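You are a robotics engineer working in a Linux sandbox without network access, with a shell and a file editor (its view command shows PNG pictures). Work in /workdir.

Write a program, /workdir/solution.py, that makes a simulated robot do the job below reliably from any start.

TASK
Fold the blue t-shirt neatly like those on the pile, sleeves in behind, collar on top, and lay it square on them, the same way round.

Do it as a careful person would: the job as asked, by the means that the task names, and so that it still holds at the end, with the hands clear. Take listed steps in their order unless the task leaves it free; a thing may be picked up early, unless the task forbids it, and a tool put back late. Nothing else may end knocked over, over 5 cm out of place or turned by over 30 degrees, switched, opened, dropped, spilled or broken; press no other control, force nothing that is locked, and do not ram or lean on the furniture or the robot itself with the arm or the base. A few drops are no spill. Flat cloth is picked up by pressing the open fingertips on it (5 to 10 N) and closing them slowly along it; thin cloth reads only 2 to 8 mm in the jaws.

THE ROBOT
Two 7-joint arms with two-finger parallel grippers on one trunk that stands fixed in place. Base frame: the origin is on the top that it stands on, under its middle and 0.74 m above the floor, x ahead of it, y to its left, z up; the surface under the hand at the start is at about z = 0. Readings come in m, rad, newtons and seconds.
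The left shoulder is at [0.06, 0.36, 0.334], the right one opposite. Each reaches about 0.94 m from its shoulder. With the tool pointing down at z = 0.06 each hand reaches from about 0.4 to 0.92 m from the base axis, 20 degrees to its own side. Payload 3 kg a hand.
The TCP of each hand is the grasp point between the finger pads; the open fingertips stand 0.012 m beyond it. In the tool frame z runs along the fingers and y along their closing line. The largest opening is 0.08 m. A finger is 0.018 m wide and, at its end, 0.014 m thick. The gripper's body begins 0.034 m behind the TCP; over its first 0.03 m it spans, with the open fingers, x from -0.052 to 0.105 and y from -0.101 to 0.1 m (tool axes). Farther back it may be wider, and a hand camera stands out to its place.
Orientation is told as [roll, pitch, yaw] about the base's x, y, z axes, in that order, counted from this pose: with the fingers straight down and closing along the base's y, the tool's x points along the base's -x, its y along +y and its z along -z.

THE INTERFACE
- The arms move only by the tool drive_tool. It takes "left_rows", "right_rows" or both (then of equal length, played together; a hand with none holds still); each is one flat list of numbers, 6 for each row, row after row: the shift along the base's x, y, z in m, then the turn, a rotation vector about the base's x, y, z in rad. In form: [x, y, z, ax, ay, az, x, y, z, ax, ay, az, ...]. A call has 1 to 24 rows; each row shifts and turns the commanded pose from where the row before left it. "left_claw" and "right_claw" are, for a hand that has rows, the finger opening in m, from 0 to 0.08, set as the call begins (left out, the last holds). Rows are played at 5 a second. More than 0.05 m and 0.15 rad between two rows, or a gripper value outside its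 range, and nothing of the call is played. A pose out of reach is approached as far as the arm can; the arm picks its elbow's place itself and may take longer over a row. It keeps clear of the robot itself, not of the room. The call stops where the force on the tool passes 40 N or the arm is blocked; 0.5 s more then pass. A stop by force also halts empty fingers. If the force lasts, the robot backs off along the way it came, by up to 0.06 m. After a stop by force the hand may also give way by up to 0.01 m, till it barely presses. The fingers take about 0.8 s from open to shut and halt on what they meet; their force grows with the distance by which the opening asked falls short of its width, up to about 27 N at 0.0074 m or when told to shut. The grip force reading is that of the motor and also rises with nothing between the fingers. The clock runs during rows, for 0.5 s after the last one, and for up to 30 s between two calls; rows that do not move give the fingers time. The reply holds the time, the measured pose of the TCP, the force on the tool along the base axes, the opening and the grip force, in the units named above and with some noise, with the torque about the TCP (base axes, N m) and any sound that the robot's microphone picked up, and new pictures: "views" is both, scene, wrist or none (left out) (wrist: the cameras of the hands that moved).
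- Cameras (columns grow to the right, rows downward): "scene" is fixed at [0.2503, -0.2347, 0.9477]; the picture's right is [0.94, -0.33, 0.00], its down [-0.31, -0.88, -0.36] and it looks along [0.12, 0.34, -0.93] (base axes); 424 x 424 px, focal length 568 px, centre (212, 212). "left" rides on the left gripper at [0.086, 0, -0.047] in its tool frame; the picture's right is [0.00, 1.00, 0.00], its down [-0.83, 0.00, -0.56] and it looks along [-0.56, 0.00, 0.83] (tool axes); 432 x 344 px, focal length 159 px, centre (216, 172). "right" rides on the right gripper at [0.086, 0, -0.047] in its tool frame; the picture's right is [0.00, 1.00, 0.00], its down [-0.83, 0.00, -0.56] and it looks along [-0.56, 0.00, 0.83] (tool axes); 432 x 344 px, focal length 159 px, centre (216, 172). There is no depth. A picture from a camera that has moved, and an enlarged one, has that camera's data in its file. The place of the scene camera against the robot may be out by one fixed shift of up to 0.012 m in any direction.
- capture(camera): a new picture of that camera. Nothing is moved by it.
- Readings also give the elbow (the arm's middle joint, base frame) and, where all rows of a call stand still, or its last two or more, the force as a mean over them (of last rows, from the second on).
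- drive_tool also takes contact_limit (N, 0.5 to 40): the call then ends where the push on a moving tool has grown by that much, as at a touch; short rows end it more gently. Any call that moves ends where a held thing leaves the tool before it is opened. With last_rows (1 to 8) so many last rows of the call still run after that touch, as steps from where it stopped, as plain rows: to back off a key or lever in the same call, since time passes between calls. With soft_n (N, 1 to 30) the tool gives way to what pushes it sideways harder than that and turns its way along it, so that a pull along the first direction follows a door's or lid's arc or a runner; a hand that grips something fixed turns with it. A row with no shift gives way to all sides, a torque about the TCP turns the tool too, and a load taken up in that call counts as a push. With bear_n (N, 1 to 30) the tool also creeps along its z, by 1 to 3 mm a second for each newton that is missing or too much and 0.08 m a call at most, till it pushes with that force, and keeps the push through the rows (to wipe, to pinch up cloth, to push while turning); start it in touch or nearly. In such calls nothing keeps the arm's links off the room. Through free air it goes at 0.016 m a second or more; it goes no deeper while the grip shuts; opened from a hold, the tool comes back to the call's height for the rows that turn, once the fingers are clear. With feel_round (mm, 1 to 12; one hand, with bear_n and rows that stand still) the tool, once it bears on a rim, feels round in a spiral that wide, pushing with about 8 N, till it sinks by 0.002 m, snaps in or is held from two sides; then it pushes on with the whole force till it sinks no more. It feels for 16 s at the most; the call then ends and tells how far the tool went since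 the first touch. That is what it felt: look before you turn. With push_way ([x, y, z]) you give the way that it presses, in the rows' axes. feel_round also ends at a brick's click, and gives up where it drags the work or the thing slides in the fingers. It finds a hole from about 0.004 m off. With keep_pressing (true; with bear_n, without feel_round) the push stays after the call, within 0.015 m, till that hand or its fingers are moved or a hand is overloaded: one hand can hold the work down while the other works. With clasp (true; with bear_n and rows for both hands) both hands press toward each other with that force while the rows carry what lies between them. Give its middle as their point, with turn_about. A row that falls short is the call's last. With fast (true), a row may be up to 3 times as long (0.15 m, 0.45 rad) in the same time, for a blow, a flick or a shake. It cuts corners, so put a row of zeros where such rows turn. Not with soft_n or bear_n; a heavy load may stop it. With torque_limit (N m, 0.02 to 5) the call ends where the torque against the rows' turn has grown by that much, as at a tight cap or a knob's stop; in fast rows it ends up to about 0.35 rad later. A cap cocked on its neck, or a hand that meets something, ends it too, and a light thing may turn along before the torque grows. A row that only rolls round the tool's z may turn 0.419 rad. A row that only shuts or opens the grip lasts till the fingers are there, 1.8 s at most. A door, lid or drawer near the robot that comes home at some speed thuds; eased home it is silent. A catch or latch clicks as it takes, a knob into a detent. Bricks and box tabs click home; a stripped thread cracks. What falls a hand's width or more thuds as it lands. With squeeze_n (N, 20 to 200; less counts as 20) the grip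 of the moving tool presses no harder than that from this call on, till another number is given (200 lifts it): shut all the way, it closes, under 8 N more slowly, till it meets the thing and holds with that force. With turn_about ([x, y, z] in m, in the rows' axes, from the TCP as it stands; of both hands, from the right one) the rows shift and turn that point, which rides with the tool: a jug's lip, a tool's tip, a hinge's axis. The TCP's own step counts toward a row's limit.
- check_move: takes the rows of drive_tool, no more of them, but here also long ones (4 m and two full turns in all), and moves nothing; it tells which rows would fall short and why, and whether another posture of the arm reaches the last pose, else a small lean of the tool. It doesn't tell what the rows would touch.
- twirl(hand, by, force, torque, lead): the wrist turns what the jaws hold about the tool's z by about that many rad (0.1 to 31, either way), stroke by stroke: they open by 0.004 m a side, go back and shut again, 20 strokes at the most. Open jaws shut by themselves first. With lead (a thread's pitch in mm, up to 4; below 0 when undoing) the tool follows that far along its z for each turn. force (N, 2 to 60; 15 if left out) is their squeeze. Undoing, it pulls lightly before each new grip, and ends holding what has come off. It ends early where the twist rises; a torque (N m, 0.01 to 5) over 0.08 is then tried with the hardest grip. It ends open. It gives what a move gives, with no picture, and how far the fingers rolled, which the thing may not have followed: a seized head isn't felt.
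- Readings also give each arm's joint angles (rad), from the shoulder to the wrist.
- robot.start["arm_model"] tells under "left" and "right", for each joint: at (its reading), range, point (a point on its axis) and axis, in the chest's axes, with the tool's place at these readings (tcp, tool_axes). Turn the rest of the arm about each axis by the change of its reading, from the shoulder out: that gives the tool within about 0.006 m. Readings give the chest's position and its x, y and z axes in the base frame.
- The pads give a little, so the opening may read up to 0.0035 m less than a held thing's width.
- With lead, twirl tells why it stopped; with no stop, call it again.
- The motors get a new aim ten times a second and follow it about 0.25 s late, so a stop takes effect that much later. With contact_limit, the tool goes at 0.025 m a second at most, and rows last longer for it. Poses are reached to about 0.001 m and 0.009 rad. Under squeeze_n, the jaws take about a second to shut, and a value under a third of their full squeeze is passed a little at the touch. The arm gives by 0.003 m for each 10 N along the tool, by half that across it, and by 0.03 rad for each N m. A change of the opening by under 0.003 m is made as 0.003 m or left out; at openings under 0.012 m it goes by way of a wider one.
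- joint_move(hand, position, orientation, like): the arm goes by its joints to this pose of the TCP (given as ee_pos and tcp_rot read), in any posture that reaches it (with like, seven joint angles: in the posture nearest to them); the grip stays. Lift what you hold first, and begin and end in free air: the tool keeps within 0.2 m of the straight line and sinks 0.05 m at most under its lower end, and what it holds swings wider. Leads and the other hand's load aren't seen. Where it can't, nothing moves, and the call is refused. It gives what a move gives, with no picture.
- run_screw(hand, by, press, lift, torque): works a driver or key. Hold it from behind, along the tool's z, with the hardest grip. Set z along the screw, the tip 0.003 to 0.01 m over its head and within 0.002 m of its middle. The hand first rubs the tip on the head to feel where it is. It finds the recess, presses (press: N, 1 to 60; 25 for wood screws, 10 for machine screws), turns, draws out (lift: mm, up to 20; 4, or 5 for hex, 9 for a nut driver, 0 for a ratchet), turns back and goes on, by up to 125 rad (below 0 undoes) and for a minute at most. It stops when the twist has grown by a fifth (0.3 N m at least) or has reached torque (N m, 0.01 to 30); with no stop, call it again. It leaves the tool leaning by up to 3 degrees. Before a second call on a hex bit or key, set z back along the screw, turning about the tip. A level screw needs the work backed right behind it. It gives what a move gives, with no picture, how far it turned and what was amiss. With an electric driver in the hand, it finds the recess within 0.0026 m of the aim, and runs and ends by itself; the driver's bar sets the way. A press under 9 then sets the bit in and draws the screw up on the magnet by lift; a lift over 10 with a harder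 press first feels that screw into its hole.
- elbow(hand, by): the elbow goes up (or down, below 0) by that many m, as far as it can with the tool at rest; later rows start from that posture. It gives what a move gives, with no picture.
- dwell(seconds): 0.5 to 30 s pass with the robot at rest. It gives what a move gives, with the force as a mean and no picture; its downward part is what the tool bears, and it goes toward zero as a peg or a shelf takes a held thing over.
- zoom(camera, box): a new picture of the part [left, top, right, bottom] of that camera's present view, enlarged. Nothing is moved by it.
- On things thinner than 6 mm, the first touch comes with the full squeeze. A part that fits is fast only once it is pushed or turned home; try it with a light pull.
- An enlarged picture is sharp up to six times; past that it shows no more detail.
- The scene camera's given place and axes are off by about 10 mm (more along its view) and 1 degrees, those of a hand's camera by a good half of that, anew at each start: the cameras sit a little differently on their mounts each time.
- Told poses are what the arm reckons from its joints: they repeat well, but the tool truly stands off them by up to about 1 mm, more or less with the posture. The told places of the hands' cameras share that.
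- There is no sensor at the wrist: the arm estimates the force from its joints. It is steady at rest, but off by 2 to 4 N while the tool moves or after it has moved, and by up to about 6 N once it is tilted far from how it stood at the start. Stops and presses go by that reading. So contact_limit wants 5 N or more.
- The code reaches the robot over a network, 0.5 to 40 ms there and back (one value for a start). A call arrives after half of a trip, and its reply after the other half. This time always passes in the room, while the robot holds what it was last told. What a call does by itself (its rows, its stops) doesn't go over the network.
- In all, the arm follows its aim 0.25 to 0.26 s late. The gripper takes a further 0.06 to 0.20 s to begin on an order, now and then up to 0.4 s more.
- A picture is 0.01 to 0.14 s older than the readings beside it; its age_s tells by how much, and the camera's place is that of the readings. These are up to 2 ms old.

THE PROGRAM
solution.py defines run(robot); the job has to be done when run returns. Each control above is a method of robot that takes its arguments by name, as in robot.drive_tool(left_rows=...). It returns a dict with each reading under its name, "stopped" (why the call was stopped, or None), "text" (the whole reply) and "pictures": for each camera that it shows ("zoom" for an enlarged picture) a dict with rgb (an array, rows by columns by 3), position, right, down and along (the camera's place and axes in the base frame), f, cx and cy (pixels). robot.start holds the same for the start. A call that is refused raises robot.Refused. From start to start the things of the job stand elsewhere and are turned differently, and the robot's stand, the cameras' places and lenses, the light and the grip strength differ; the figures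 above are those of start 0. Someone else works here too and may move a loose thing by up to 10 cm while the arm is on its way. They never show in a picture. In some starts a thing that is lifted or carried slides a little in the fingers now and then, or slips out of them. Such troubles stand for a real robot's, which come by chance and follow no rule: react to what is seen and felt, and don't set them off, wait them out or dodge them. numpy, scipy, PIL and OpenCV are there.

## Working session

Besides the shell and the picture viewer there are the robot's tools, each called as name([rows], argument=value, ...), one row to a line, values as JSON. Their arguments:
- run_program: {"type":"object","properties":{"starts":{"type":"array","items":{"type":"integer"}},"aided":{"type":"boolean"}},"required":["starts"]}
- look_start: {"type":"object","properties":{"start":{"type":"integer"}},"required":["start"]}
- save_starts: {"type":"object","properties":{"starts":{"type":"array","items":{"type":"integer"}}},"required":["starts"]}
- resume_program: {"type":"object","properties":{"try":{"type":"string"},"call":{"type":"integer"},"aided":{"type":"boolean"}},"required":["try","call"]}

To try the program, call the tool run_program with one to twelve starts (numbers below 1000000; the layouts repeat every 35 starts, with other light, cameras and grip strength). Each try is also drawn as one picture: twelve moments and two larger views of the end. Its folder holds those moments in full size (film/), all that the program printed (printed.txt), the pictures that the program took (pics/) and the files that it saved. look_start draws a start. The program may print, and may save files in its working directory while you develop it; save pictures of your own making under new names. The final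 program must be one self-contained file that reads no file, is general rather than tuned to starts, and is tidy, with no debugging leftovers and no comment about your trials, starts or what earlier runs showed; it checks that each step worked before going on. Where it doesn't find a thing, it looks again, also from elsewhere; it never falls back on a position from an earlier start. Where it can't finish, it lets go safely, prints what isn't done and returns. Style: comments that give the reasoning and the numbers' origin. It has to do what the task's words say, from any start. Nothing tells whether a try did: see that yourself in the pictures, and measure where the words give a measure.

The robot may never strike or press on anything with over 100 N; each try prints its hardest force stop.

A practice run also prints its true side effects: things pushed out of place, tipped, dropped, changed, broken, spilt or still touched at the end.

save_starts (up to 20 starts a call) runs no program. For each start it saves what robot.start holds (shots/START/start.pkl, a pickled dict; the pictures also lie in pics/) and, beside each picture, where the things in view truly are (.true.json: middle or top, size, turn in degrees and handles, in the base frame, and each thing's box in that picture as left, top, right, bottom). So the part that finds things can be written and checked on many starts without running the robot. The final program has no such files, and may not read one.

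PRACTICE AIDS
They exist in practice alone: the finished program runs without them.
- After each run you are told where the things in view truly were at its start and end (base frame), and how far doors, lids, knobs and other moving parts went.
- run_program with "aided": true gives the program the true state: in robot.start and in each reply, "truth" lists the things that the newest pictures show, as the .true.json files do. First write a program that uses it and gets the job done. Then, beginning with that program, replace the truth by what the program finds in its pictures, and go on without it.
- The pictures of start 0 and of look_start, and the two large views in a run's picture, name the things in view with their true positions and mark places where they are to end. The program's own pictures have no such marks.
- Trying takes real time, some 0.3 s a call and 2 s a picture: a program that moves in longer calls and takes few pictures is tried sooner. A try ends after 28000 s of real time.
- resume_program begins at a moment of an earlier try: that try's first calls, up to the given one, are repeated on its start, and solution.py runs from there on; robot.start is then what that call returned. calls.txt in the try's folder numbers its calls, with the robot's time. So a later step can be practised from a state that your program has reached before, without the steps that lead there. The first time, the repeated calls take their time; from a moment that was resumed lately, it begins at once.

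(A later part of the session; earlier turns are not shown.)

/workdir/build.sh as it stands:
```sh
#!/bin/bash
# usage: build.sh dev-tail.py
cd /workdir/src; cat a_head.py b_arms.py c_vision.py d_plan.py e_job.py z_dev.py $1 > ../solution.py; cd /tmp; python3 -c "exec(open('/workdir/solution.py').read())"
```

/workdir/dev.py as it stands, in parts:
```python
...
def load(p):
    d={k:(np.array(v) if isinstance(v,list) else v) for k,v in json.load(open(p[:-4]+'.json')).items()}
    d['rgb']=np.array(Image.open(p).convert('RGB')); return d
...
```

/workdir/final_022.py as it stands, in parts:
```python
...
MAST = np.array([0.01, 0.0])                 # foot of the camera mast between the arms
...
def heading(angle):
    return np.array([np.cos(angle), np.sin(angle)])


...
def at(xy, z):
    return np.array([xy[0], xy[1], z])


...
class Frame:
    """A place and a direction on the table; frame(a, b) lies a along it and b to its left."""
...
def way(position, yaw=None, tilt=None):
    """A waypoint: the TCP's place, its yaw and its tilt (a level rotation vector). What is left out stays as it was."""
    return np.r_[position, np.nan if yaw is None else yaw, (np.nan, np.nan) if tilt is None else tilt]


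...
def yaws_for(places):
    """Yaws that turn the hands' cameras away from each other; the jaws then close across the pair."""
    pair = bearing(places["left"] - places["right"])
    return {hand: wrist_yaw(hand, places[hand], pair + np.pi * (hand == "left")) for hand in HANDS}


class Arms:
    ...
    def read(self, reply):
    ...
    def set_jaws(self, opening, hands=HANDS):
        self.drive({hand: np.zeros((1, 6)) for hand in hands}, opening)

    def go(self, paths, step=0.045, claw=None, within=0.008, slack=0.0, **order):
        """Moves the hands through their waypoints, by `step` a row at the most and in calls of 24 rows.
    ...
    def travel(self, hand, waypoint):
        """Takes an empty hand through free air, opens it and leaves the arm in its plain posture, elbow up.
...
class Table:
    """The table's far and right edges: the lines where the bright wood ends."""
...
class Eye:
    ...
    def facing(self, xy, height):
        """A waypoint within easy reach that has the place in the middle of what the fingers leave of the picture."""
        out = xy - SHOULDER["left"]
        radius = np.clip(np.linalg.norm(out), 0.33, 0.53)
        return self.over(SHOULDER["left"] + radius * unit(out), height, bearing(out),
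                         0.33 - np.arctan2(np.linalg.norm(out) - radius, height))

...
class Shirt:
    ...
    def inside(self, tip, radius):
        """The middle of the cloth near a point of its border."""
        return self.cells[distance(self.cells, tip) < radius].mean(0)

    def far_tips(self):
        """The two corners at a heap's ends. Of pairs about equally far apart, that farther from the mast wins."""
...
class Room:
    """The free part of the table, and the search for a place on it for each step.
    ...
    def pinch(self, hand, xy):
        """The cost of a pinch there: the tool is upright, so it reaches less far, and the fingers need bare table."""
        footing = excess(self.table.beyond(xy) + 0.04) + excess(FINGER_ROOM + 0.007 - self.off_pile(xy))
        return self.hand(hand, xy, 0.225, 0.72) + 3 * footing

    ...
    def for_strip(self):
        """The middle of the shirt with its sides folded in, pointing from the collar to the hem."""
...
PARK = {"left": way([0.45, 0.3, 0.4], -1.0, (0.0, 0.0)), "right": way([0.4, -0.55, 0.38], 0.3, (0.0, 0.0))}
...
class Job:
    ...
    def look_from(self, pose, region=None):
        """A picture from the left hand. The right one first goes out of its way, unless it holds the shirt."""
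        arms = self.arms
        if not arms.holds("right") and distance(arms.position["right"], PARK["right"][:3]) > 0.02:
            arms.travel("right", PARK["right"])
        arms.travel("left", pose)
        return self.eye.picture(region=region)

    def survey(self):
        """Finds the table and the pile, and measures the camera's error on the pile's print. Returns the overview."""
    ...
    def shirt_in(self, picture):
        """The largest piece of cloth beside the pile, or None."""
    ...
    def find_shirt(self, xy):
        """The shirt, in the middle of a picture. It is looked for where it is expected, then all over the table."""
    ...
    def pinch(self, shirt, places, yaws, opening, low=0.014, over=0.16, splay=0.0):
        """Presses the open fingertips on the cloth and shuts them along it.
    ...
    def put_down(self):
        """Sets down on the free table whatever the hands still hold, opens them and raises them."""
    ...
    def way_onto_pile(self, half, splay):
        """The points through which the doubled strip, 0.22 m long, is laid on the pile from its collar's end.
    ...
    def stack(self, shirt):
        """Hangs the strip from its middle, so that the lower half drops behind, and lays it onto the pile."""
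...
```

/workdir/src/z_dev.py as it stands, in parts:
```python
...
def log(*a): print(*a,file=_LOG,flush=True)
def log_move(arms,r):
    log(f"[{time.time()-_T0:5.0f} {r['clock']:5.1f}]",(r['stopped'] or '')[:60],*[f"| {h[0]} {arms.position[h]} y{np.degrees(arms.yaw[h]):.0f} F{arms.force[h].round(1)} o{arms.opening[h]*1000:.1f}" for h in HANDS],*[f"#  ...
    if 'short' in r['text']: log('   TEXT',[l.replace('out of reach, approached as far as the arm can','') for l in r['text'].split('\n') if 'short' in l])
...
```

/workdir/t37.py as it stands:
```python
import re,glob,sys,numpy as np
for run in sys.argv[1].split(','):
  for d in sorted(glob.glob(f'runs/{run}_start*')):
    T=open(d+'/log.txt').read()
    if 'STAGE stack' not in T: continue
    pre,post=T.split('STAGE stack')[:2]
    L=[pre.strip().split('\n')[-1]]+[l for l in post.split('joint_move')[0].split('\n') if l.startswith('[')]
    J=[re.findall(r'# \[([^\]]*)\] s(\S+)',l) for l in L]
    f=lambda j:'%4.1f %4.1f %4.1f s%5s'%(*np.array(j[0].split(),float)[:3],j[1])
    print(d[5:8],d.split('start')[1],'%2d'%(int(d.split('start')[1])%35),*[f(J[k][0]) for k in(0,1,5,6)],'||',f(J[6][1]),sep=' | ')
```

```bash
cd /workdir; sed -i "s/^    f=lambda/    if len(J)<7: continue\n    f=lambda/" t37.py; python3 t37.py 017,018,019,021 | cut -c1-110
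```

```text
019 | 1472 |  2 |  0.9  0.4 -0.0 s-0.00 |  1.0  0.4 -0.3 s-0.01 |  0.7 -0.3  0.1 s-0.02 |  1.6 -0.7 -1.5 s 0.2
019 | 1477 |  7 |  1.0  0.2  0.0 s 0.00 |  1.0  0.6 -0.1 s-0.01 |  0.9  0.2  0.1 s-0.00 |  1.4 -1.2 -1.0 s 0.2
019 | 1478 |  8 |  1.0  0.3  0.0 s 0.00 |  1.0  0.4 -0.2 s 0.01 |  1.3 -0.4 -0.4 s 0.05 |  1.3 -1.3 -1.3 s 0.3
019 | 1481 | 11 |  1.0  0.3  0.0 s 0.00 |  1.1  0.4 -0.3 s-0.00 |  1.4 -0.4 -0.4 s 0.05 |  1.8 -1.3 -1.4 s 0.2
019 | 1482 | 12 |  1.0  0.2  0.0 s 0.00 |  0.8  0.3 -0.1 s 0.02 |  1.5 -0.5 -0.6 s 0.08 |  1.6 -1.4 -1.4 s 0.3
019 | 1483 | 13 |  1.0  0.4 -0.1 s-0.00 |  1.0  0.3 -0.1 s 0.00 |  1.7 -0.3 -0.6 s 0.05 | -0.2 -0.8 -0.4 s-0.0
019 | 1487 | 17 |  1.0  0.3  0.0 s 0.00 |  0.9  0.3 -0.1 s 0.02 |  1.5 -0.4 -0.5 s 0.06 |  1.6 -1.4 -1.3 s 0.3
019 | 1489 | 19 |  1.0  0.4 -0.0 s-0.00 |  1.1  0.4 -0.2 s-0.01 |  0.8 -0.2  0.1 s-0.01 |  1.5 -0.8 -1.5 s 0.2
019 | 1493 | 23 |  0.8  0.2  0.0 s 0.00 |  0.6  0.3  0.0 s 0.03 |  0.5 -0.4  0.3 s-0.04 |  0.7 -0.9 -1.3 s 0.2
019 | 1497 | 27 |  1.0  0.4 -0.0 s-0.00 |  1.2  0.4 -0.3 s-0.02 |  0.8 -0.3  0.2 s-0.02 |  1.5 -0.8 -1.4 s 0.2
019 | 1498 | 28 |  0.9  0.2  0.0 s 0.00 |  0.4  0.3  0.3 s 0.05 |  0.6 -0.5  0.4 s-0.05 |  0.2 -0.3 -0.7 s 0.0
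019 | 1501 | 31 |  0.9  0.2  0.0 s 0.00 |  0.8  0.3 -0.0 s 0.03 |  0.6 -0.4  0.3 s-0.04 | -0.3 -0.7 -0.6 s 0.0
021 | 1692 | 12 |  1.0  0.2  0.0 s 0.00 |  0.7  0.3  0.1 s 0.04 |  1.7 -0.5 -0.7 s 0.11 |  1.6 -1.3 -1.3 s 0.3
021 | 1693 | 13 |  1.0  0.4 -0.1 s-0.00 |  1.0  0.3 -0.1 s 0.00 |  1.7 -0.3 -0.6 s 0.05 |  0.5 -0.9 -0.8 s 0.1
021 | 1702 | 22 |  1.0  0.3 -0.1 s-0.00 |  1.1  0.4 -0.4 s-0.02 |  0.8 -0.3  0.0 s-0.00 |  0.6 -1.2 -0.9 s 0.2
021 | 1717 |  2 |  1.0  0.3  0.0 s 0.00 |  0.8  0.3  0.0 s 0.03 |  1.4 -0.4 -0.4 s 0.05 |  1.6 -1.0 -1.3 s 0.2
021 | 1722 |  7 |  1.0  0.2  0.0 s 0.00 |  1.1  0.6 -0.1 s-0.01 |  1.0  0.2  0.0 s-0.00 |  1.1 -0.8 -0.4 s 0.0
021 | 1728 | 13 |  1.0  0.4 -0.1 s-0.00 |  1.0  0.4 -0.1 s-0.00 |  1.5 -0.2 -0.5 s 0.04 |  0.6 -0.9 -0.8 s 0.1
021 | 1731 | 16 |  0.9  0.3  0.0 s 0.00 |  0.7  0.3 -0.1 s 0.02 |  0.6 -0.4  0.3 s-0.04 |  0.5 -1.0 -1.0 s 0.2
021 | 1734 | 19 |  1.0  0.4 -0.0 s-0.00 |  1.1  0.4 -0.2 s-0.01 |  0.9 -0.2  0.1 s-0.01 |  1.0 -0.3 -1.0 s 0.0
021 | 1752 |  2 |  1.0  0.2  0.0 s 0.00 |  0.8  0.3 -0.0 s 0.03 |  1.4 -0.4 -0.4 s 0.05 |  1.6 -1.0 -1.3 s 0.2
021 | 1765 | 15 |  0.9  0.3  0.0 s 0.00 |  1.0  0.4 -0.4 s-0.01 |  0.7 -0.3  0.2 s-0.02 |  0.5 -1.0 -0.8 s 0.1
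021 | 1769 | 19 |  1.0  0.4 -0.0 s-0.00 |  1.0  0.4 -0.2 s-0.01 |  0.9 -0.2  0.1 s-0.01 |  1.1 -0.3 -1.0 s 0.0
021 | 1777 | 27 |  1.0  0.4 -0.0 s-0.00 |  1.1  0.4 -0.3 s-0.00 |  0.8 -0.3  0.3 s-0.02 |  1.0 -0.4 -0.9 s 0.0
```

```bash
cd /workdir; cat src/h1.py; grep -B3 -A3 "STAGE stack" runs/018_start1414/log.txt | cut -c1-260; python3 - <<'E'
import pickle
s=pickle.load(open('/workdir/shots/0/start.pkl','rb'))
for j in s['arm_model']['left']['joints'] if 'joints' in s['arm_model']['left'] else [s['arm_model']['left']]: print(j)
E
```

```text
LOW=lambda w:[(0.025-w,0.115,0.15),(-0.11,0.065,0.4),(-0.07,0.045,0.4),(0.0,0.033,0.3)]
V=dict(hem=(0.014,0.014,0.04,0.151),hemyaw=0.785,flap=0.076,width=0.169,taut=0.01,clay=LOW,inset=0.032,open3=(0.04,0.045),low3=0.0135)
LAY=json.load(open('/workdir/layouts.json')); TAB=json.load(open('/workdir/tables.json'))
def keep(*a): pass
def mark(*a): pass
def snap(*a): pass
class Fake:
    def __init__(s,**k): s.__dict__.update(k)
def virtual(job,n):
    L=LAY[str(n)]; far,ang,right=TAB.get(str(n),(0.6,0,0.52))
    T=Table.__new__(Table); T.out,T.far,T.right=heading(ang),far,right
    pile=Frame(L['pile'][:2],L['pile'][2]); job.room=room=Room(T,pile)
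    H=Frame(L['heap'],bearing(np.subtract(L['neck'],L['heap']))); tips=np.array([H(.076,-.077),H(-.095,.06)]); tips=tips[np.argsort(-tips[:,1])]
    def look(xy,half=.31,height=.52): job.look_from(job.eye.facing(xy,height)); return S
    job.look_at=look; job.has_moved=lambda *a:False; job.eye.picture=lambda *a,**k:None; job.check_hold=lambda *a:None
    job.look_at_pile=lambda z:look(pile.origin)
    globals()['find_pile']=lambda *a:None
    held=set(); job.arms.holds=lambda h:h in held
    p0=Job.pinch; l0=Job.let_go
    job.pinch=lambda sh,pl,*a,**k:(p0(job,sh,pl,*a,**k),held.update(pl))
    job.let_go=lambda *a:(held.clear(),l0(job,*a))
    F1=room.for_spreading(); F2=room.for_laying_flat(); F3=room.for_strip(); ST=Frame(F3(-.22),F3.angle)
    def hem_point(line,flap): return Frame(line(max(LENGTH-.055,distance(line.origin,F2(LENGTH,-FOLD))*0)),line.angle)
    S=Fake(middle=MAST,far_tips=lambda:dict(zip(HANDS,tips)),inside=lambda t,r:t,near_hem=lambda:{h:F1(-.005,s*.15) for h,s in SIDE.items()},
        shoulder_point=lambda:(F2(.05,-FOLD),.04),chest=Frame(F2(.12),F2.angle),corner=lambda *a:F2(LENGTH,-.15),hem_point=hem_point,strip=lambda:(ST,np.zeros((5,2))))
    log('LAYOUT',n,'pile',pile,'spread',F1,'flat',F2,'strip',F3)
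    for step,place in((job.spread,H.origin),(job.lay_flat,F1(.14)),(job.fold_sides,F2(.2)),(job.stack,F3.origin)):
        log('STAGE',n,step.__name__)
        try: look(place); step(S)
        except Trouble as t:
            log('TROUBLE',n,step.__name__,t); held.clear(); job.put_down()
    look(pile.origin)
def run(robot):
    job=Job(robot); arms=job.arms
    shirt=job.shirt_in(job.survey()); shirt=job.find_shirt(shirt.middle)
    tips={h:shirt.inside(t,.023) for h,t in shirt.far_tips().items()}; job.has_moved=lambda *a:False
    job.pinch(shirt,{'right':tips['right']},yaws_for(tips),.048,low=.0148,over=.2) if arms.go({'left':[PARK['left']]},step=.1) is None else 0
    arms.go({'right':[way(at(arms.position['right'],.4)),way([.5,-.3,.45]),way([.55,-.72,.45])]},step=.1,within=.1); arms.set_jaws(.08,['right']); robot.dwell(seconds=2)
    k=STARTS.index(START)
    for n in JOBS[k::len(STARTS)]: virtual(job,n)
STARTS=[4+35*k for k in range(10,22)]; JOBS=list(range(35))
joint_move left
[  858 129.5]  | l [ 0.39  -0.062  0.447] y-52 F[-0.1 -1.8 -1.4] o24.4 | r [ 0.4   -0.549  0.38 ] y17 F[-2.2  1.5  0.4] o80.0 # [ 0.9  0.2  0.1  1.5 -0.   1.8  0. ] s0.00 # [-0.5 -0.5 -0.   2.5 -0.   1.2 -0.8] s-0.00
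[  860 130.8]  | l [ 0.392 -0.061  0.449] y-52 F[ 0.2 -3.2  0.3] o80.0 | r [ 0.4   -0.549  0.38 ] y17 F[-2.2  1.5  0.4] o80.0 # [ 0.8  0.2  0.1  1.5 -0.   1.8  0. ] s0.00 # [-0.5 -0.5 -0.   2.5 -0.   1.2 -0.8] s-0.00
STAGE stack
joint_move left
[  865 133.4]  | l [0.453 0.406 0.447] y6 F[ 0.1 -3.7 -0.6] o80.0 | r [ 0.401 -0.549  0.38 ] y17 F[-2.1  0.9  0.4] o80.0 # [-0.1 -0.3  0.   2.   0.   1.7 -0. ] s-0.00 # [-0.5 -0.5 -0.   2.5 -0.   1.2 -0.8] s-0.00
[  865 134.2]  | l [0.453 0.405 0.447] y6 F[ 0.3 -1.6 -0.6] o80.0 | r [ 0.4   -0.549  0.38 ] y17 F[-2.1  0.9  0.4] o80.0 # [-0.1 -0.3  0.   2.   0.   1.7 -0. ] s-0.00 # [-0.5 -0.5 -0.   2.5 -0.   1.2 -0.8] s-0.00
{'at': [0.4592, 0.23318, 0.07261, 1.85127, -0.01972, 1.05767, 0.53913], 'range': [[-2.86234, 2.86234], [-1.72788, 1.72788], [-2.86234, 2.86234], [0.10472, 3.03687], [-2.86234, 2.86234], [-0.57596, 3.12414], [-3.64774, 2.07694]], 'point': [[0.06, 0.36, 0.0], [0.06, 0.36, 0.0], [0.1254, 0.3276, 0.3075], [0.1946, 0.2868, 0.2885], [0.5172, 0.0956, 0.1719], [0.5172, 0.0956, 0.1719], [0.5927, 0.0504, 0.0649]], 'axis': [[0.0, 0.0, -1.0], [0.4432, 0.8964, 0.0], [-0.2071, 0.1024, -0.973], [0.5052, 0.8628, -0.0167], [-0.7477, 0.4473, 0.4908], [0.5136, 0.858, 0.0004], [-0.0003, -0.0003, 1.0]], 'slides': [False, False, False, False, False, False, False], 'tcp': [0.5928, 0.0505, -0.0351], 'tool_axes': [[-1.0, 0.0003, -0.0003], [0.0003, 1.0, 0.0003], [0.0003, 0.0003, -1.0]]}
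```

```bash
cd /workdir; cat > src/h2.py <<'E'
SNAPS=set()
LAY=json.load(open('/workdir/layouts.json')); TAB=json.load(open('/workdir/tables.json'))
def keep(*a): pass
def mark(*a): pass
def snap(*a): pass
class Fake:
    def __init__(s,**k): s.__dict__.update(k)
def virtual(job,n,seed,var):
    L=LAY[str(n)]; far,ang,right=TAB.get(str(n),(0.6,0,0.52)); rng=np.random.default_rng(seed*100+n)
    T=Table.__new__(Table); T.out,T.far,T.right=heading(ang),far+rng.normal()*.003,right
    pile=Frame(L['pile'][:2],L['pile'][2]); job.room=room=Room(T,pile)
    def look(xy,half=.31,height=.52): job.look_from(job.eye.facing(xy,height)); return S
    job.has_moved=lambda *a:False; job.eye.picture=lambda *a,**k:None; job.check_hold=lambda *a:None
    held=set(); job.arms.holds=lambda h:h in held
    F3=room.for_strip(); M=Frame(F3.origin+rng.normal(size=2)*.012,F3.angle+rng.normal()*.06); ST=Frame(M(-.22),M.angle)
    S=Fake(middle=MAST,chest=ST,strip=lambda:(ST,np.zeros((5,2))))
    def lift(h,*a):
        Job.lift(job,h,*a)
        if var and h==.08:
            r=job.robot.elbow(hand='left',by=.05); job.arms.read(r); log('elbow',r['text'][:150].replace('\n',' ')); log_move(job.arms,r)
    job.lift=lift
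    def way_onto(*a):
        p=Job.way_onto_pile(job,*a); return p
    look(F3.origin); job.misses=0
    log('JOB',n,seed,var,'strip',M)
    try: job.stack(S)
    except Trouble as t:
        log('TROUBLE',n,t); job.put_down()
    log('END')
def run(robot):
    job=Job(robot); arms=job.arms
    shirt=job.shirt_in(job.survey()); shirt=job.find_shirt(shirt.middle)
    tips={h:shirt.inside(t,.023) for h,t in shirt.far_tips().items()}; job.has_moved=lambda *a:False
    arms.travel('left',PARK['left'])
    job.pinch(shirt,{'right':tips['right']},yaws_for(tips),.048,low=.0148,over=.2)
    arms.go({'right':[way(at(arms.position['right'],.4)),way([.5,-.3,.45]),way([.55,-.72,.45])]},step=.045,within=.1); arms.set_jaws(.08,['right']); robot.dwell(seconds=2)
    k=STARTS.index(START)
    for j in JOBS[k::len(STARTS)]: virtual(job,*j)
STARTS=[4+35*k for k in range(10,22)]; JOBS=[(n,s,v) for s in (0,1) for v in(0,1) for n in range(35)]+[(14,s,v) for s in (2,3) for v in (0,1)]
E
./build.sh h2.py; python3 -c "
import json; T=json.load(open('/workdir/tables.json')); print(sorted(map(int,T)))"
```

```text
[1, 2, 3, 4, 5, 6, 7, 8, 9, 10, 11, 12, 13, 14, 15, 17, 19, 20, 24, 27, 28, 30, 31, 33]
```

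run_program(starts=[354,389,424,459,494,529,564,599,634,669,704,739], aided=true)

```text
start 354: the program ran to its end; ended at 433 s after 243 calls; force stops 0; side effects: tee on the floor; picture: runs/024_start354/film.png
truly, at the start (base frame, m): blue t-shirt middle [0.381, 0.13, 0.035], its own corners (two of the hem, then the upper outer ends) [[0.455, 0.147, 0.002], [0.39, 0.127, 0.001], [0.307, 0.207, 0.001], [0.458, 0.064, 0.001]], the middle of its top edge [0.289, 0.13, 0.002], 21% lying open; folded blue t-shirt middle [0.438, 0.498, 0.037], turned 87.0 degrees; folded blue t-shirt middle [0.429, 0.51, 0.016], turned 84.0 degrees; t-shirt board middle [0.432, 0.502, 0.003], turned 85.0 degrees
truly, at the end (base frame, m): blue t-shirt middle [0.444, -0.639, -0.724], its own corners (two of the hem, then the upper outer ends) [[0.504, -0.764, -0.733], [0.545, -0.618, -0.738], [0.573, -0.496, -0.739], [0.232, -0.772, -0.734]], the middle of its top edge [0.399, -0.648, -0.733], 38% lying open

start 389: the program ran to its end; ended at 446 s after 248 calls; force stops 0; side effects: tee on the floor; picture: runs/024_start389/film.png
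truly, at the start (base frame, m): blue t-shirt middle [0.381, 0.13, 0.035], its own corners (two of the hem, then the upper outer ends) [[0.455, 0.147, 0.002], [0.39, 0.127, 0.001], [0.307, 0.207, 0.001], [0.458, 0.064, 0.001]], the middle of its top edge [0.289, 0.13, 0.002], 21% lying open; folded blue t-shirt middle [0.438, 0.498, 0.037], turned 87.0 degrees; folded blue t-shirt middle [0.429, 0.51, 0.016], turned 84.0 degrees; t-shirt board middle [0.432, 0.502, 0.003], turned 85.0 degrees
truly, at the end (base frame, m): blue t-shirt middle [0.528, -0.671, -0.723], its own corners (two of the hem, then the upper outer ends) [[0.589, -0.811, -0.734], [0.743, -0.576, -0.738], [0.624, -0.69, -0.739], [0.312, -0.727, -0.731]], the middle of its top edge [0.444, -0.704, -0.738], 41% lying open; folded blue t-shirt middle [0.438, 0.498, 0.037], turned 87.0 degrees; folded blue t-shirt middle [0.429, 0.51, 0.016], turned 84.0 degrees; t-shirt board middle [0.432, 0.502, 0.003], turned 85.0 degrees

start 424: the program ran to its end; ended at 437 s after 247 calls; force stops 0; side effects: tee on the floor; picture: runs/024_start424/film.png
truly, at the start (base frame, m): blue t-shirt middle [0.381, 0.13, 0.035], its own corners (two of the hem, then the upper outer ends) [[0.455, 0.147, 0.002], [0.39, 0.127, 0.001], [0.307, 0.207, 0.001], [0.458, 0.065, 0.001]], the middle of its top edge [0.289, 0.13, 0.002], 21% lying open; folded blue t-shirt middle [0.438, 0.498, 0.037], turned 87.0 degrees; folded blue t-shirt middle [0.428, 0.51, 0.016], turned 84.0 degrees; t-shirt board middle [0.432, 0.502, 0.003], turned 85.0 degrees
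truly, at the end (base frame, m): blue t-shirt middle [0.434, -0.649, -0.722], its own corners (two of the hem, then the upper outer ends) [[0.461, -0.771, -0.738], [0.569, -0.672, -0.738], [0.578, -0.532, -0.739], [0.212, -0.756, -0.739]], the middle of its top edge [0.395, -0.645, -0.738], 36% lying open; folded blue t-shirt middle [0.438, 0.498, 0.037], turned 87.0 degrees; folded blue t-shirt middle [0.428, 0.51, 0.016], turned 84.0 degrees; t-shirt board middle [0.432, 0.502, 0.003], turned 85.0 degrees

start 459: the program ran to its end; ended at 428 s after 249 calls; force stops 0; side effects: tee on the floor; picture: runs/024_start459/film.png
truly, at the start (base frame, m): blue t-shirt middle [0.381, 0.13, 0.035], its own corners (two of the hem, then the upper outer ends) [[0.455, 0.147, 0.002], [0.39, 0.127, 0.001], [0.307, 0.207, 0.001], [0.458, 0.065, 0.001]], the middle of its top edge [0.289, 0.13, 0.002], 21% lying open; folded blue t-shirt middle [0.438, 0.498, 0.037], turned 87.0 degrees; folded blue t-shirt middle [0.428, 0.51, 0.016], turned 84.0 degrees; t-shirt board middle [0.432, 0.502, 0.003], turned 85.0 degrees
truly, at the end (base frame, m): blue t-shirt middle [0.43, -0.676, -0.725], its own corners (two of the hem, then the upper outer ends) [[0.558, -0.768, -0.73], [0.582, -0.606, -0.738], [0.527, -0.514, -0.736], [0.279, -0.872, -0.739]], the middle of its top edge [0.424, -0.69, -0.738], 40% lying open; folded blue t-shirt middle [0.438, 0.498, 0.037], turned 87.0 degrees; folded blue t-shirt middle [0.428, 0.51, 0.016], turned 84.0 degrees; t-shirt board middle [0.432, 0.502, 0.003], turned 85.0 degrees

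start 494: the program ran to its end; ended at 412 s after 245 calls; force stops 0; side effects: tee on the floor; picture: runs/024_start494/film.png
truly, at the start (base frame, m): blue t-shirt middle [0.381, 0.13, 0.035], its own corners (two of the hem, then the upper outer ends) [[0.455, 0.147, 0.002], [0.39, 0.127, 0.001], [0.307, 0.207, 0.001], [0.458, 0.065, 0.001]], the middle of its top edge [0.289, 0.13, 0.002], 21% lying open; folded blue t-shirt middle [0.438, 0.498, 0.037], turned 87.0 degrees; folded blue t-shirt middle [0.428, 0.51, 0.016], turned 84.0 degrees; t-shirt board middle [0.432, 0.502, 0.003], turned 85.0 degrees
truly, at the end (base frame, m): blue t-shirt middle [0.528, -0.681, -0.724], its own corners (two of the hem, then the upper outer ends) [[0.656, -0.739, -0.734], [0.634, -0.491, -0.732], [0.538, -0.547, -0.738], [0.483, -0.919, -0.739]], the middle of its top edge [0.497, -0.72, -0.738], 40% lying open; folded blue t-shirt middle [0.438, 0.498, 0.037], turned 87.0 degrees; folded blue t-shirt middle [0.428, 0.51, 0.016], turned 84.0 degrees; t-shirt board middle [0.432, 0.502, 0.003], turned 85.0 degrees

start 529: the program ran to its end; ended at 433 s after 246 calls; force stops 0; side effects: tee on the floor; picture: runs/024_start529/film.png
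truly, at the start (base frame, m): blue t-shirt middle [0.381, 0.13, 0.035], its own corners (two of the hem, then the upper outer ends) [[0.455, 0.147, 0.002], [0.39, 0.127, 0.001], [0.307, 0.207, 0.001], [0.458, 0.064, 0.001]], the middle of its top edge [0.289, 0.13, 0.002], 21% lying open; folded blue t-shirt middle [0.438, 0.498, 0.037], turned 87.0 degrees; t-shirt board middle [0.432, 0.502, 0.003], turned 85.0 degrees
truly, at the end (base frame, m): blue t-shirt middle [0.486, -0.652, -0.723], its own corners (two of the hem, then the upper outer ends) [[0.57, -0.758, -0.732], [0.591, -0.646, -0.737], [0.498, -0.458, -0.739], [0.372, -0.852, -0.738]], the middle of its top edge [0.453, -0.681, -0.735], 38% lying open; folded blue t-shirt middle [0.438, 0.498, 0.037], turned 87.0 degrees; folded blue t-shirt middle [0.429, 0.51, 0.016], turned 84.0 degrees; t-shirt board middle [0.432, 0.502, 0.003], turned 85.0 degrees

start 564: the program ran to its end; ended at 423 s after 244 calls; force stops 0; side effects: tee on the floor; picture: runs/024_start564/film.png
truly, at the start (base frame, m): blue t-shirt middle [0.381, 0.13, 0.035], its own corners (two of the hem, then the upper outer ends) [[0.455, 0.147, 0.002], [0.39, 0.127, 0.001], [0.307, 0.207, 0.001], [0.458, 0.065, 0.001]], the middle of its top edge [0.289, 0.13, 0.002], 21% lying open; folded blue t-shirt middle [0.438, 0.498, 0.037], turned 87.0 degrees; t-shirt board middle [0.432, 0.502, 0.003], turned 85.0 degrees
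truly, at the end (base frame, m): blue t-shirt middle [0.512, -0.793, -0.726], its own corners (two of the hem, then the upper outer ends) [[0.562, -0.808, -0.736], [0.542, -0.741, -0.737], [0.478, -0.598, -0.739], [0.468, -1.033, -0.738]], the middle of its top edge [0.431, -0.797, -0.735], 42% lying open; folded blue t-shirt middle [0.438, 0.498, 0.037], turned 87.0 degrees; folded blue t-shirt middle [0.428, 0.51, 0.016], turned 84.0 degrees; t-shirt board middle [0.432, 0.502, 0.003], turned 85.0 degrees

start 599: the program ran to its end; ended at 431 s after 243 calls; force stops 0; side effects: tee on the floor; picture: runs/024_start599/film.png
truly, at the start (base frame, m): blue t-shirt middle [0.381, 0.13, 0.035], its own corners (two of the hem, then the upper outer ends) [[0.455, 0.147, 0.002], [0.39, 0.127, 0.001], [0.307, 0.207, 0.001], [0.458, 0.064, 0.001]], the middle of its top edge [0.289, 0.13, 0.002], 21% lying open; folded blue t-shirt middle [0.438, 0.498, 0.037], turned 87.0 degrees; folded blue t-shirt middle [0.429, 0.51, 0.016], turned 84.0 degrees; t-shirt board middle [0.432, 0.502, 0.003], turned 85.0 degrees
truly, at the end (base frame, m): blue t-shirt middle [0.478, -0.71, -0.726], its own corners (two of the hem, then the upper outer ends) [[0.544, -0.702, -0.724], [0.571, -0.542, -0.738], [0.539, -0.582, -0.739], [0.372, -0.934, -0.738]], the middle of its top edge [0.432, -0.715, -0.738], 41% lying open; folded blue t-shirt middle [0.438, 0.498, 0.037], turned 87.0 degrees; folded blue t-shirt middle [0.429, 0.51, 0.016], turned 84.0 degrees; t-shirt board middle [0.432, 0.502, 0.003], turned 85.0 degrees

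start 634: the program ran to its end; ended at 428 s after 241 calls; force stops 0; side effects: tee on the floor; picture: runs/024_start634/film.png
truly, at the start (base frame, m): blue t-shirt middle [0.381, 0.13, 0.035], its own corners (two of the hem, then the upper outer ends) [[0.455, 0.147, 0.002], [0.39, 0.127, 0.001], [0.307, 0.207, 0.001], [0.458, 0.064, 0.001]], the middle of its top edge [0.289, 0.13, 0.002], 21% lying open; folded blue t-shirt middle [0.438, 0.498, 0.037], turned 87.0 degrees; folded blue t-shirt middle [0.429, 0.51, 0.016], turned 84.0 degrees; t-shirt board middle [0.432, 0.502, 0.003], turned 85.0 degrees
truly, at the end (base frame, m): blue t-shirt middle [0.447, -0.744, -0.725], its own corners (two of the hem, then the upper outer ends) [[0.506, -0.868, -0.729], [0.604, -0.755, -0.738], [0.573, -0.619, -0.739], [0.239, -0.872, -0.739]], the middle of its top edge [0.415, -0.75, -0.735], 41% lying open; folded blue t-shirt middle [0.438, 0.498, 0.037], turned 87.0 degrees; folded blue t-shirt middle [0.429, 0.51, 0.016], turned 84.0 degrees; t-shirt board middle [0.432, 0.502, 0.003], turned 85.0 degrees

start 669: the program ran to its end; ended at 426 s after 243 calls; force stops 0; side effects: tee on the floor; picture: runs/024_start669/film.png
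truly, at the start (base frame, m): blue t-shirt middle [0.381, 0.13, 0.035], its own corners (two of the hem, then the upper outer ends) [[0.455, 0.147, 0.002], [0.39, 0.127, 0.001], [0.307, 0.207, 0.001], [0.458, 0.064, 0.001]], the middle of its top edge [0.289, 0.13, 0.002], 21% lying open; folded blue t-shirt middle [0.438, 0.498, 0.037], turned 87.0 degrees; folded blue t-shirt middle [0.429, 0.51, 0.016], turned 84.0 degrees; t-shirt board middle [0.432, 0.502, 0.003], turned 85.0 degrees
truly, at the end (base frame, m): blue t-shirt middle [0.489, -0.65, -0.726], its own corners (two of the hem, then the upper outer ends) [[0.502, -0.81, -0.738], [0.7, -0.638, -0.738], [0.615, -0.547, -0.736], [0.264, -0.757, -0.729]], the middle of its top edge [0.42, -0.612, -0.735], 43% lying open; folded blue t-shirt middle [0.438, 0.498, 0.037], turned 87.0 degrees; folded blue t-shirt middle [0.429, 0.51, 0.016], turned 84.0 degrees; t-shirt board middle [0.432, 0.502, 0.003], turned 85.0 degrees

start 704: the program ran to its end; ended at 430 s after 242 calls; force stops 0; side effects: tee on the floor; picture: runs/024_start704/film.png
truly, at the start (base frame, m): blue t-shirt middle [0.381, 0.13, 0.035], its own corners (two of the hem, then the upper outer ends) [[0.455, 0.147, 0.002], [0.39, 0.127, 0.001], [0.307, 0.207, 0.001], [0.458, 0.065, 0.001]], the middle of its top edge [0.289, 0.13, 0.002], 21% lying open; folded blue t-shirt middle [0.438, 0.498, 0.037], turned 87.0 degrees; folded blue t-shirt middle [0.428, 0.51, 0.016], turned 84.0 degrees; t-shirt board middle [0.432, 0.502, 0.003], turned 85.0 degrees
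truly, at the end (base frame, m): blue t-shirt middle [0.436, -0.647, -0.722], its own corners (two of the hem, then the upper outer ends) [[0.489, -0.775, -0.738], [0.58, -0.643, -0.738], [0.573, -0.512, -0.739], [0.231, -0.775, -0.739]], the middle of its top edge [0.406, -0.644, -0.729], 37% lying open; folded blue t-shirt middle [0.438, 0.498, 0.037], turned 87.0 degrees; folded blue t-shirt middle [0.428, 0.51, 0.016], turned 84.0 degrees; t-shirt board middle [0.432, 0.502, 0.003], turned 85.0 degrees

start 739: the program ran to its end; ended at 441 s after 244 calls; force stops 0; side effects: tee on the floor; picture: runs/024_start739/film.png
truly, at the start (base frame, m): blue t-shirt middle [0.381, 0.13, 0.035], its own corners (two of the hem, then the upper outer ends) [[0.455, 0.147, 0.002], [0.39, 0.127, 0.001], [0.307, 0.207, 0.001], [0.458, 0.064, 0.001]], the middle of its top edge [0.289, 0.13, 0.002], 21% lying open; folded blue t-shirt middle [0.438, 0.498, 0.037], turned 87.0 degrees; folded blue t-shirt middle [0.429, 0.51, 0.016], turned 84.0 degrees; t-shirt board middle [0.432, 0.502, 0.003], turned 85.0 degrees
truly, at the end (base frame, m): blue t-shirt middle [0.486, -0.78, -0.719], its own corners (two of the hem, then the upper outer ends) [[0.572, -0.829, -0.719], [0.543, -0.786, -0.738], [0.554, -0.709, -0.739], [0.364, -0.937, -0.739]], the middle of its top edge [0.436, -0.79, -0.737], 28% lying open; folded blue t-shirt middle [0.438, 0.498, 0.037], turned 87.0 degrees; folded blue t-shirt middle [0.429, 0.51, 0.016], turned 84.0 degrees; t-shirt board middle [0.432, 0.502, 0.003], turned 85.0 degrees
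```

```bash
cd /workdir; cat > t38.py <<'E'
import re,glob,sys,numpy as np
R=[]
for d in sorted(glob.glob(f'runs/{sys.argv[1]}_start*')):
    for T in open(d+'/log.txt').read().split('JOB ')[1:]:
        head=T.split('\n')[0]; n,seed,var=map(int,head.split()[:3]); T=T.split('END')[0]
        L=[l for l in T.split('\n') if l.startswith('[') or l.startswith('roll')]
        k=[i for i,l in enumerate(L) if l.startswith('roll')]
        J=lambda l:re.findall(r'# \[([^\]]*)\] s(\S+)',l)
        f=lambda j:'%4.1f %4.1f %4.1f s%5s'%(*np.array(j[0].split(),float)[:3],j[1])
        if not k: R.append((n,seed,var,head[-28:]+' EARLY '+str(re.findall('TROUBLE.*',T)))); continue
        k=k[0]; j=np.array(J(L[k-1])[0][0].split(),float)
        odd='TROUBLE' in T or 'TEXT' in T or L[k]!='roll 0.7' or j[1]>0 and abs(j[2])>1.5
        R.append((n,seed,var,' | '.join([head[-26:],f(J(L[k-3])[0]),f(J(L[k-2])[0]),f(J(L[k-1])[0]),L[k][5:],str(T.count('TEXT')),str(re.findall('TROUBLE.*',T))[:60]]) if odd or len(sys.argv)>2 and str(n) in sys.argv[2].split(',') else ''))
print(len(R))
for r in sorted(R):
    if r[3]: print(*r)
E
python3 t38.py 024 14; grep -h "^elbow" runs/024_start354/log.txt | head -2
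```

```text
144
3 0 0  (0.319, -0.045) at 53 deg | -0.6  1.2  1.4 s 0.30 | -0.8  1.2  2.1 s 0.29 | -2.3  1.6  2.1 s 0.31 | 0.7 | 0 | []
3 0 1  (0.319, -0.045) at 53 deg | -0.5  1.0  1.3 s 0.27 | -0.9  1.0  2.1 s 0.26 | -2.3  1.6  2.1 s 0.31 | 0.7 | 0 | []
3 1 0  (0.335, -0.042) at 51 deg | -0.6  1.1  1.3 s 0.29 | -0.8  1.1  2.1 s 0.28 | -2.3  1.5  2.1 s 0.30 | 0.7 | 0 | []
3 1 1  (0.335, -0.042) at 51 deg | -0.5  0.9  1.3 s 0.25 | -1.0  0.9  2.1 s 0.24 | -2.3  1.5  2.1 s 0.30 | 0.7 | 0 | []
4 0 0  (0.378, -0.000) at 62 deg |  0.3  0.3  0.4 s 0.06 |  0.6 -0.5  0.3 s-0.04 |  0.4 -1.1 -1.0 s 0.26 | 0.7 | 1 | []
4 0 1  (0.378, -0.000) at 62 deg |  0.3  0.3  0.4 s 0.06 |  0.6 -0.5  0.3 s-0.04 |  0.4 -1.1 -1.0 s 0.27 | 0.7 | 1 | []
4 1 0  (0.387, -0.027) at 60 deg |  0.5  0.3  0.2 s 0.05 |  0.6 -0.4  0.3 s-0.04 |  0.4 -1.1 -1.0 s 0.26 | 0.7 | 1 | []
4 1 1  (0.387, -0.027) at 60 deg |  0.5  0.3  0.2 s 0.05 |  0.6 -0.4  0.3 s-0.04 |  0.4 -1.1 -1.0 s 0.26 | 0.7 | 1 | []
7 1 0  (0.417, -0.211) at 76 deg |  1.0  0.2  0.1 s-0.00 |  1.0  0.2  0.1 s-0.00 |  1.1 -0.8 -0.5 s 0.10 | 0.7 | 2 | []
7 1 1 ip (0.417, -0.211) at 76 deg EARLY ['TROUBLE 7 a hand fell short by 0.010 m']
8 1 0  (0.331, -0.046) at 46 deg | -0.4  0.8  1.2 s 0.22 | -1.0  0.9  2.1 s 0.23 | -1.7  1.5  2.0 s 0.32 | 0.7 | 0 | []
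8 1 1  (0.331, -0.046) at 46 deg | -0.4  0.7  1.1 s 0.20 | -1.1  0.8  2.2 s 0.21 | -1.7  1.4  2.0 s 0.32 | 0.7 | 0 | []
12 0 0  (0.343, -0.031) at 57 deg | -0.6  1.2  1.4 s 0.30 | -0.8  1.2  2.1 s 0.29 | -1.5  1.4  1.9 s 0.31 | 0.7 | 0 | []
12 0 1  (0.343, -0.031) at 57 deg | -0.6  1.0  1.3 s 0.28 | -0.9  1.1  2.1 s 0.27 | -1.5  1.4  1.9 s 0.30 | 0.7 | 0 | []
13 0 0  (0.333, -0.059) at 85 deg |  1.8  0.4 -0.7 s-0.08 |  1.9 -0.4 -0.7 s 0.08 |  0.5 -0.9 -0.8 s 0.10 | 0.52 | 0 | []
13 0 1  (0.333, -0.059) at 85 deg |  1.5  0.3 -0.5 s-0.04 |  1.5 -0.3 -0.3 s 0.03 |  0.6 -0.9 -0.8 s 0.12 | 0.52 | 0 | []
13 1 0  (0.376, -0.071) at 77 deg |  1.5  0.4 -0.5 s-0.05 |  1.6 -0.3 -0.5 s 0.04 |  0.6 -0.9 -0.8 s 0.12 | 0.52 | 0 | []
13 1 1  (0.376, -0.071) at 77 deg |  1.5  0.4 -0.5 s-0.05 |  1.6 -0.3 -0.5 s 0.04 |  0.6 -0.9 -0.8 s 0.12 | 0.52 | 0 | []
14 0 0  (0.338, -0.029) at 55 deg | -0.6  1.1  1.4 s 0.30 | -0.9  1.2  2.1 s 0.28 | -2.5  1.6  2.1 s 0.31 | 0.7 | 0 | []
14 0 1  (0.338, -0.029) at 55 deg | -0.6  1.0  1.3 s 0.27 | -0.9  1.0  2.1 s 0.26 | -2.5  1.5  2.1 s 0.31 | 0.7 | 0 | []
14 1 0  (0.353, -0.021) at 68 deg |  1.7  0.3 -0.8 s-0.06 |  1.8 -0.6 -0.7 s 0.13 |  0.7 -1.6 -1.1 s 0.31 | 0.7 | 0 | []
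14 1 1  (0.353, -0.021) at 68 deg |  1.2  0.3 -0.4 s-0.01 |  1.3 -0.5 -0.2 s 0.04 |  0.6 -1.4 -1.0 s 0.30 | 0.7 | 0 | []
14 2 0 p (0.364, 0.003) at 64 deg |  0.1  0.3  0.6 s 0.08 |  0.6 -0.5  0.3 s-0.05 |  0.4 -1.2 -0.9 s 0.25 | 0.7 | 0 | []
14 2 1 p (0.364, 0.003) at 64 deg |  0.1  0.3  0.6 s 0.08 |  0.6 -0.5  0.4 s-0.06 |  0.4 -1.2 -0.9 s 0.24 | 0.7 | 0 | []
14 3 0  (0.343, -0.010) at 68 deg |  1.9  0.3 -0.9 s-0.08 |  1.9 -0.7 -0.9 s 0.18 |  0.7 -1.6 -1.1 s 0.32 | 0.7 | 0 | []
14 3 1  (0.343, -0.010) at 68 deg |  1.4  0.2 -0.5 s-0.02 |  1.4 -0.5 -0.4 s 0.07 |  0.6 -1.5 -1.1 s 0.30 | 0.7 | 0 | []
18 0 0 p (0.356, 0.008) at 61 deg |  0.1  0.3  0.6 s 0.07 |  0.7 -0.6  0.3 s-0.04 |  0.3 -1.2 -0.9 s 0.25 | 0.7 | 1 | []
18 0 1 p (0.356, 0.008) at 61 deg |  0.1  0.3  0.6 s 0.08 |  0.7 -0.6  0.3 s-0.04 |  0.3 -1.2 -1.0 s 0.25 | 0.7 | 1 | []
18 1 0 p (0.376, 0.001) at 58 deg |  0.3  0.3  0.4 s 0.06 |  0.7 -0.5  0.2 s-0.04 |  0.3 -1.2 -0.9 s 0.25 | 0.7 | 1 | []
18 1 1 p (0.376, 0.001) at 58 deg |  0.3  0.3  0.4 s 0.06 |  0.6 -0.5  0.3 s-0.04 |  0.3 -1.2 -0.9 s 0.24 | 0.7 | 1 | []
25 1 0  (0.337, -0.002) at 64 deg | -0.7  1.3  1.4 s 0.31 | -0.8  1.3  2.1 s 0.30 | -2.7  1.5  2.1 s 0.31 | 0.7 | 0 | []
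25 1 1  (0.337, -0.002) at 64 deg | -0.7  1.2  1.4 s 0.30 | -0.9  1.2  2.1 s 0.29 | -2.6  1.5  2.1 s 0.32 | 0.7 | 0 | []
26 1 1  (0.371, -0.002) at 63 deg | -0.7  1.1  1.3 s 0.28 | -1.0  1.1  2.1 s 0.27 | -2.4  1.6  2.1 s 0.32 | 0.7 | 0 | []
27 1 0  (0.288, -0.064) at 48 deg | -0.5  1.3  1.4 s 0.31 | -0.7  1.3  2.0 s 0.30 | -1.5  1.4  1.9 s 0.31 | 0.7 | 0 | []
27 1 1  (0.288, -0.064) at 48 deg | -0.5  1.1  1.3 s 0.29 | -0.7  1.1  2.1 s 0.28 | -1.5  1.4  1.9 s 0.31 | 0.7 | 0 | []
31 0 0  (0.353, -0.023) at 57 deg | -0.6  1.2  1.4 s 0.30 | -0.9  1.2  2.1 s 0.28 | -2.4  1.7  1.9 s 0.30 | 0.52 | 0 | []
31 0 1  (0.353, -0.023) at 57 deg | -0.6  1.0  1.3 s 0.27 | -1.0  1.0  2.1 s 0.26 | -2.4  1.7  1.9 s 0.30 | 0.52 | 0 | []
elbow clock: 151.2 left_ee_pos: [0.3613, -0.0188, 0.0803] left_tcp_rot: [-0.005, -0.33, -0.775] left_ft_force: [-0.5, 1.0, 0.9] left_ft_torque: [0.06, 0.13,
elbow clock: 183.5 left_ee_pos: [0.2873, -0.0495, 0.0805] left_tcp_rot: [-0.001, -0.328, -0.084] left_ft_force: [-0.3, -0.8, -1.1] left_ft_torque: [0.2, -0.
```

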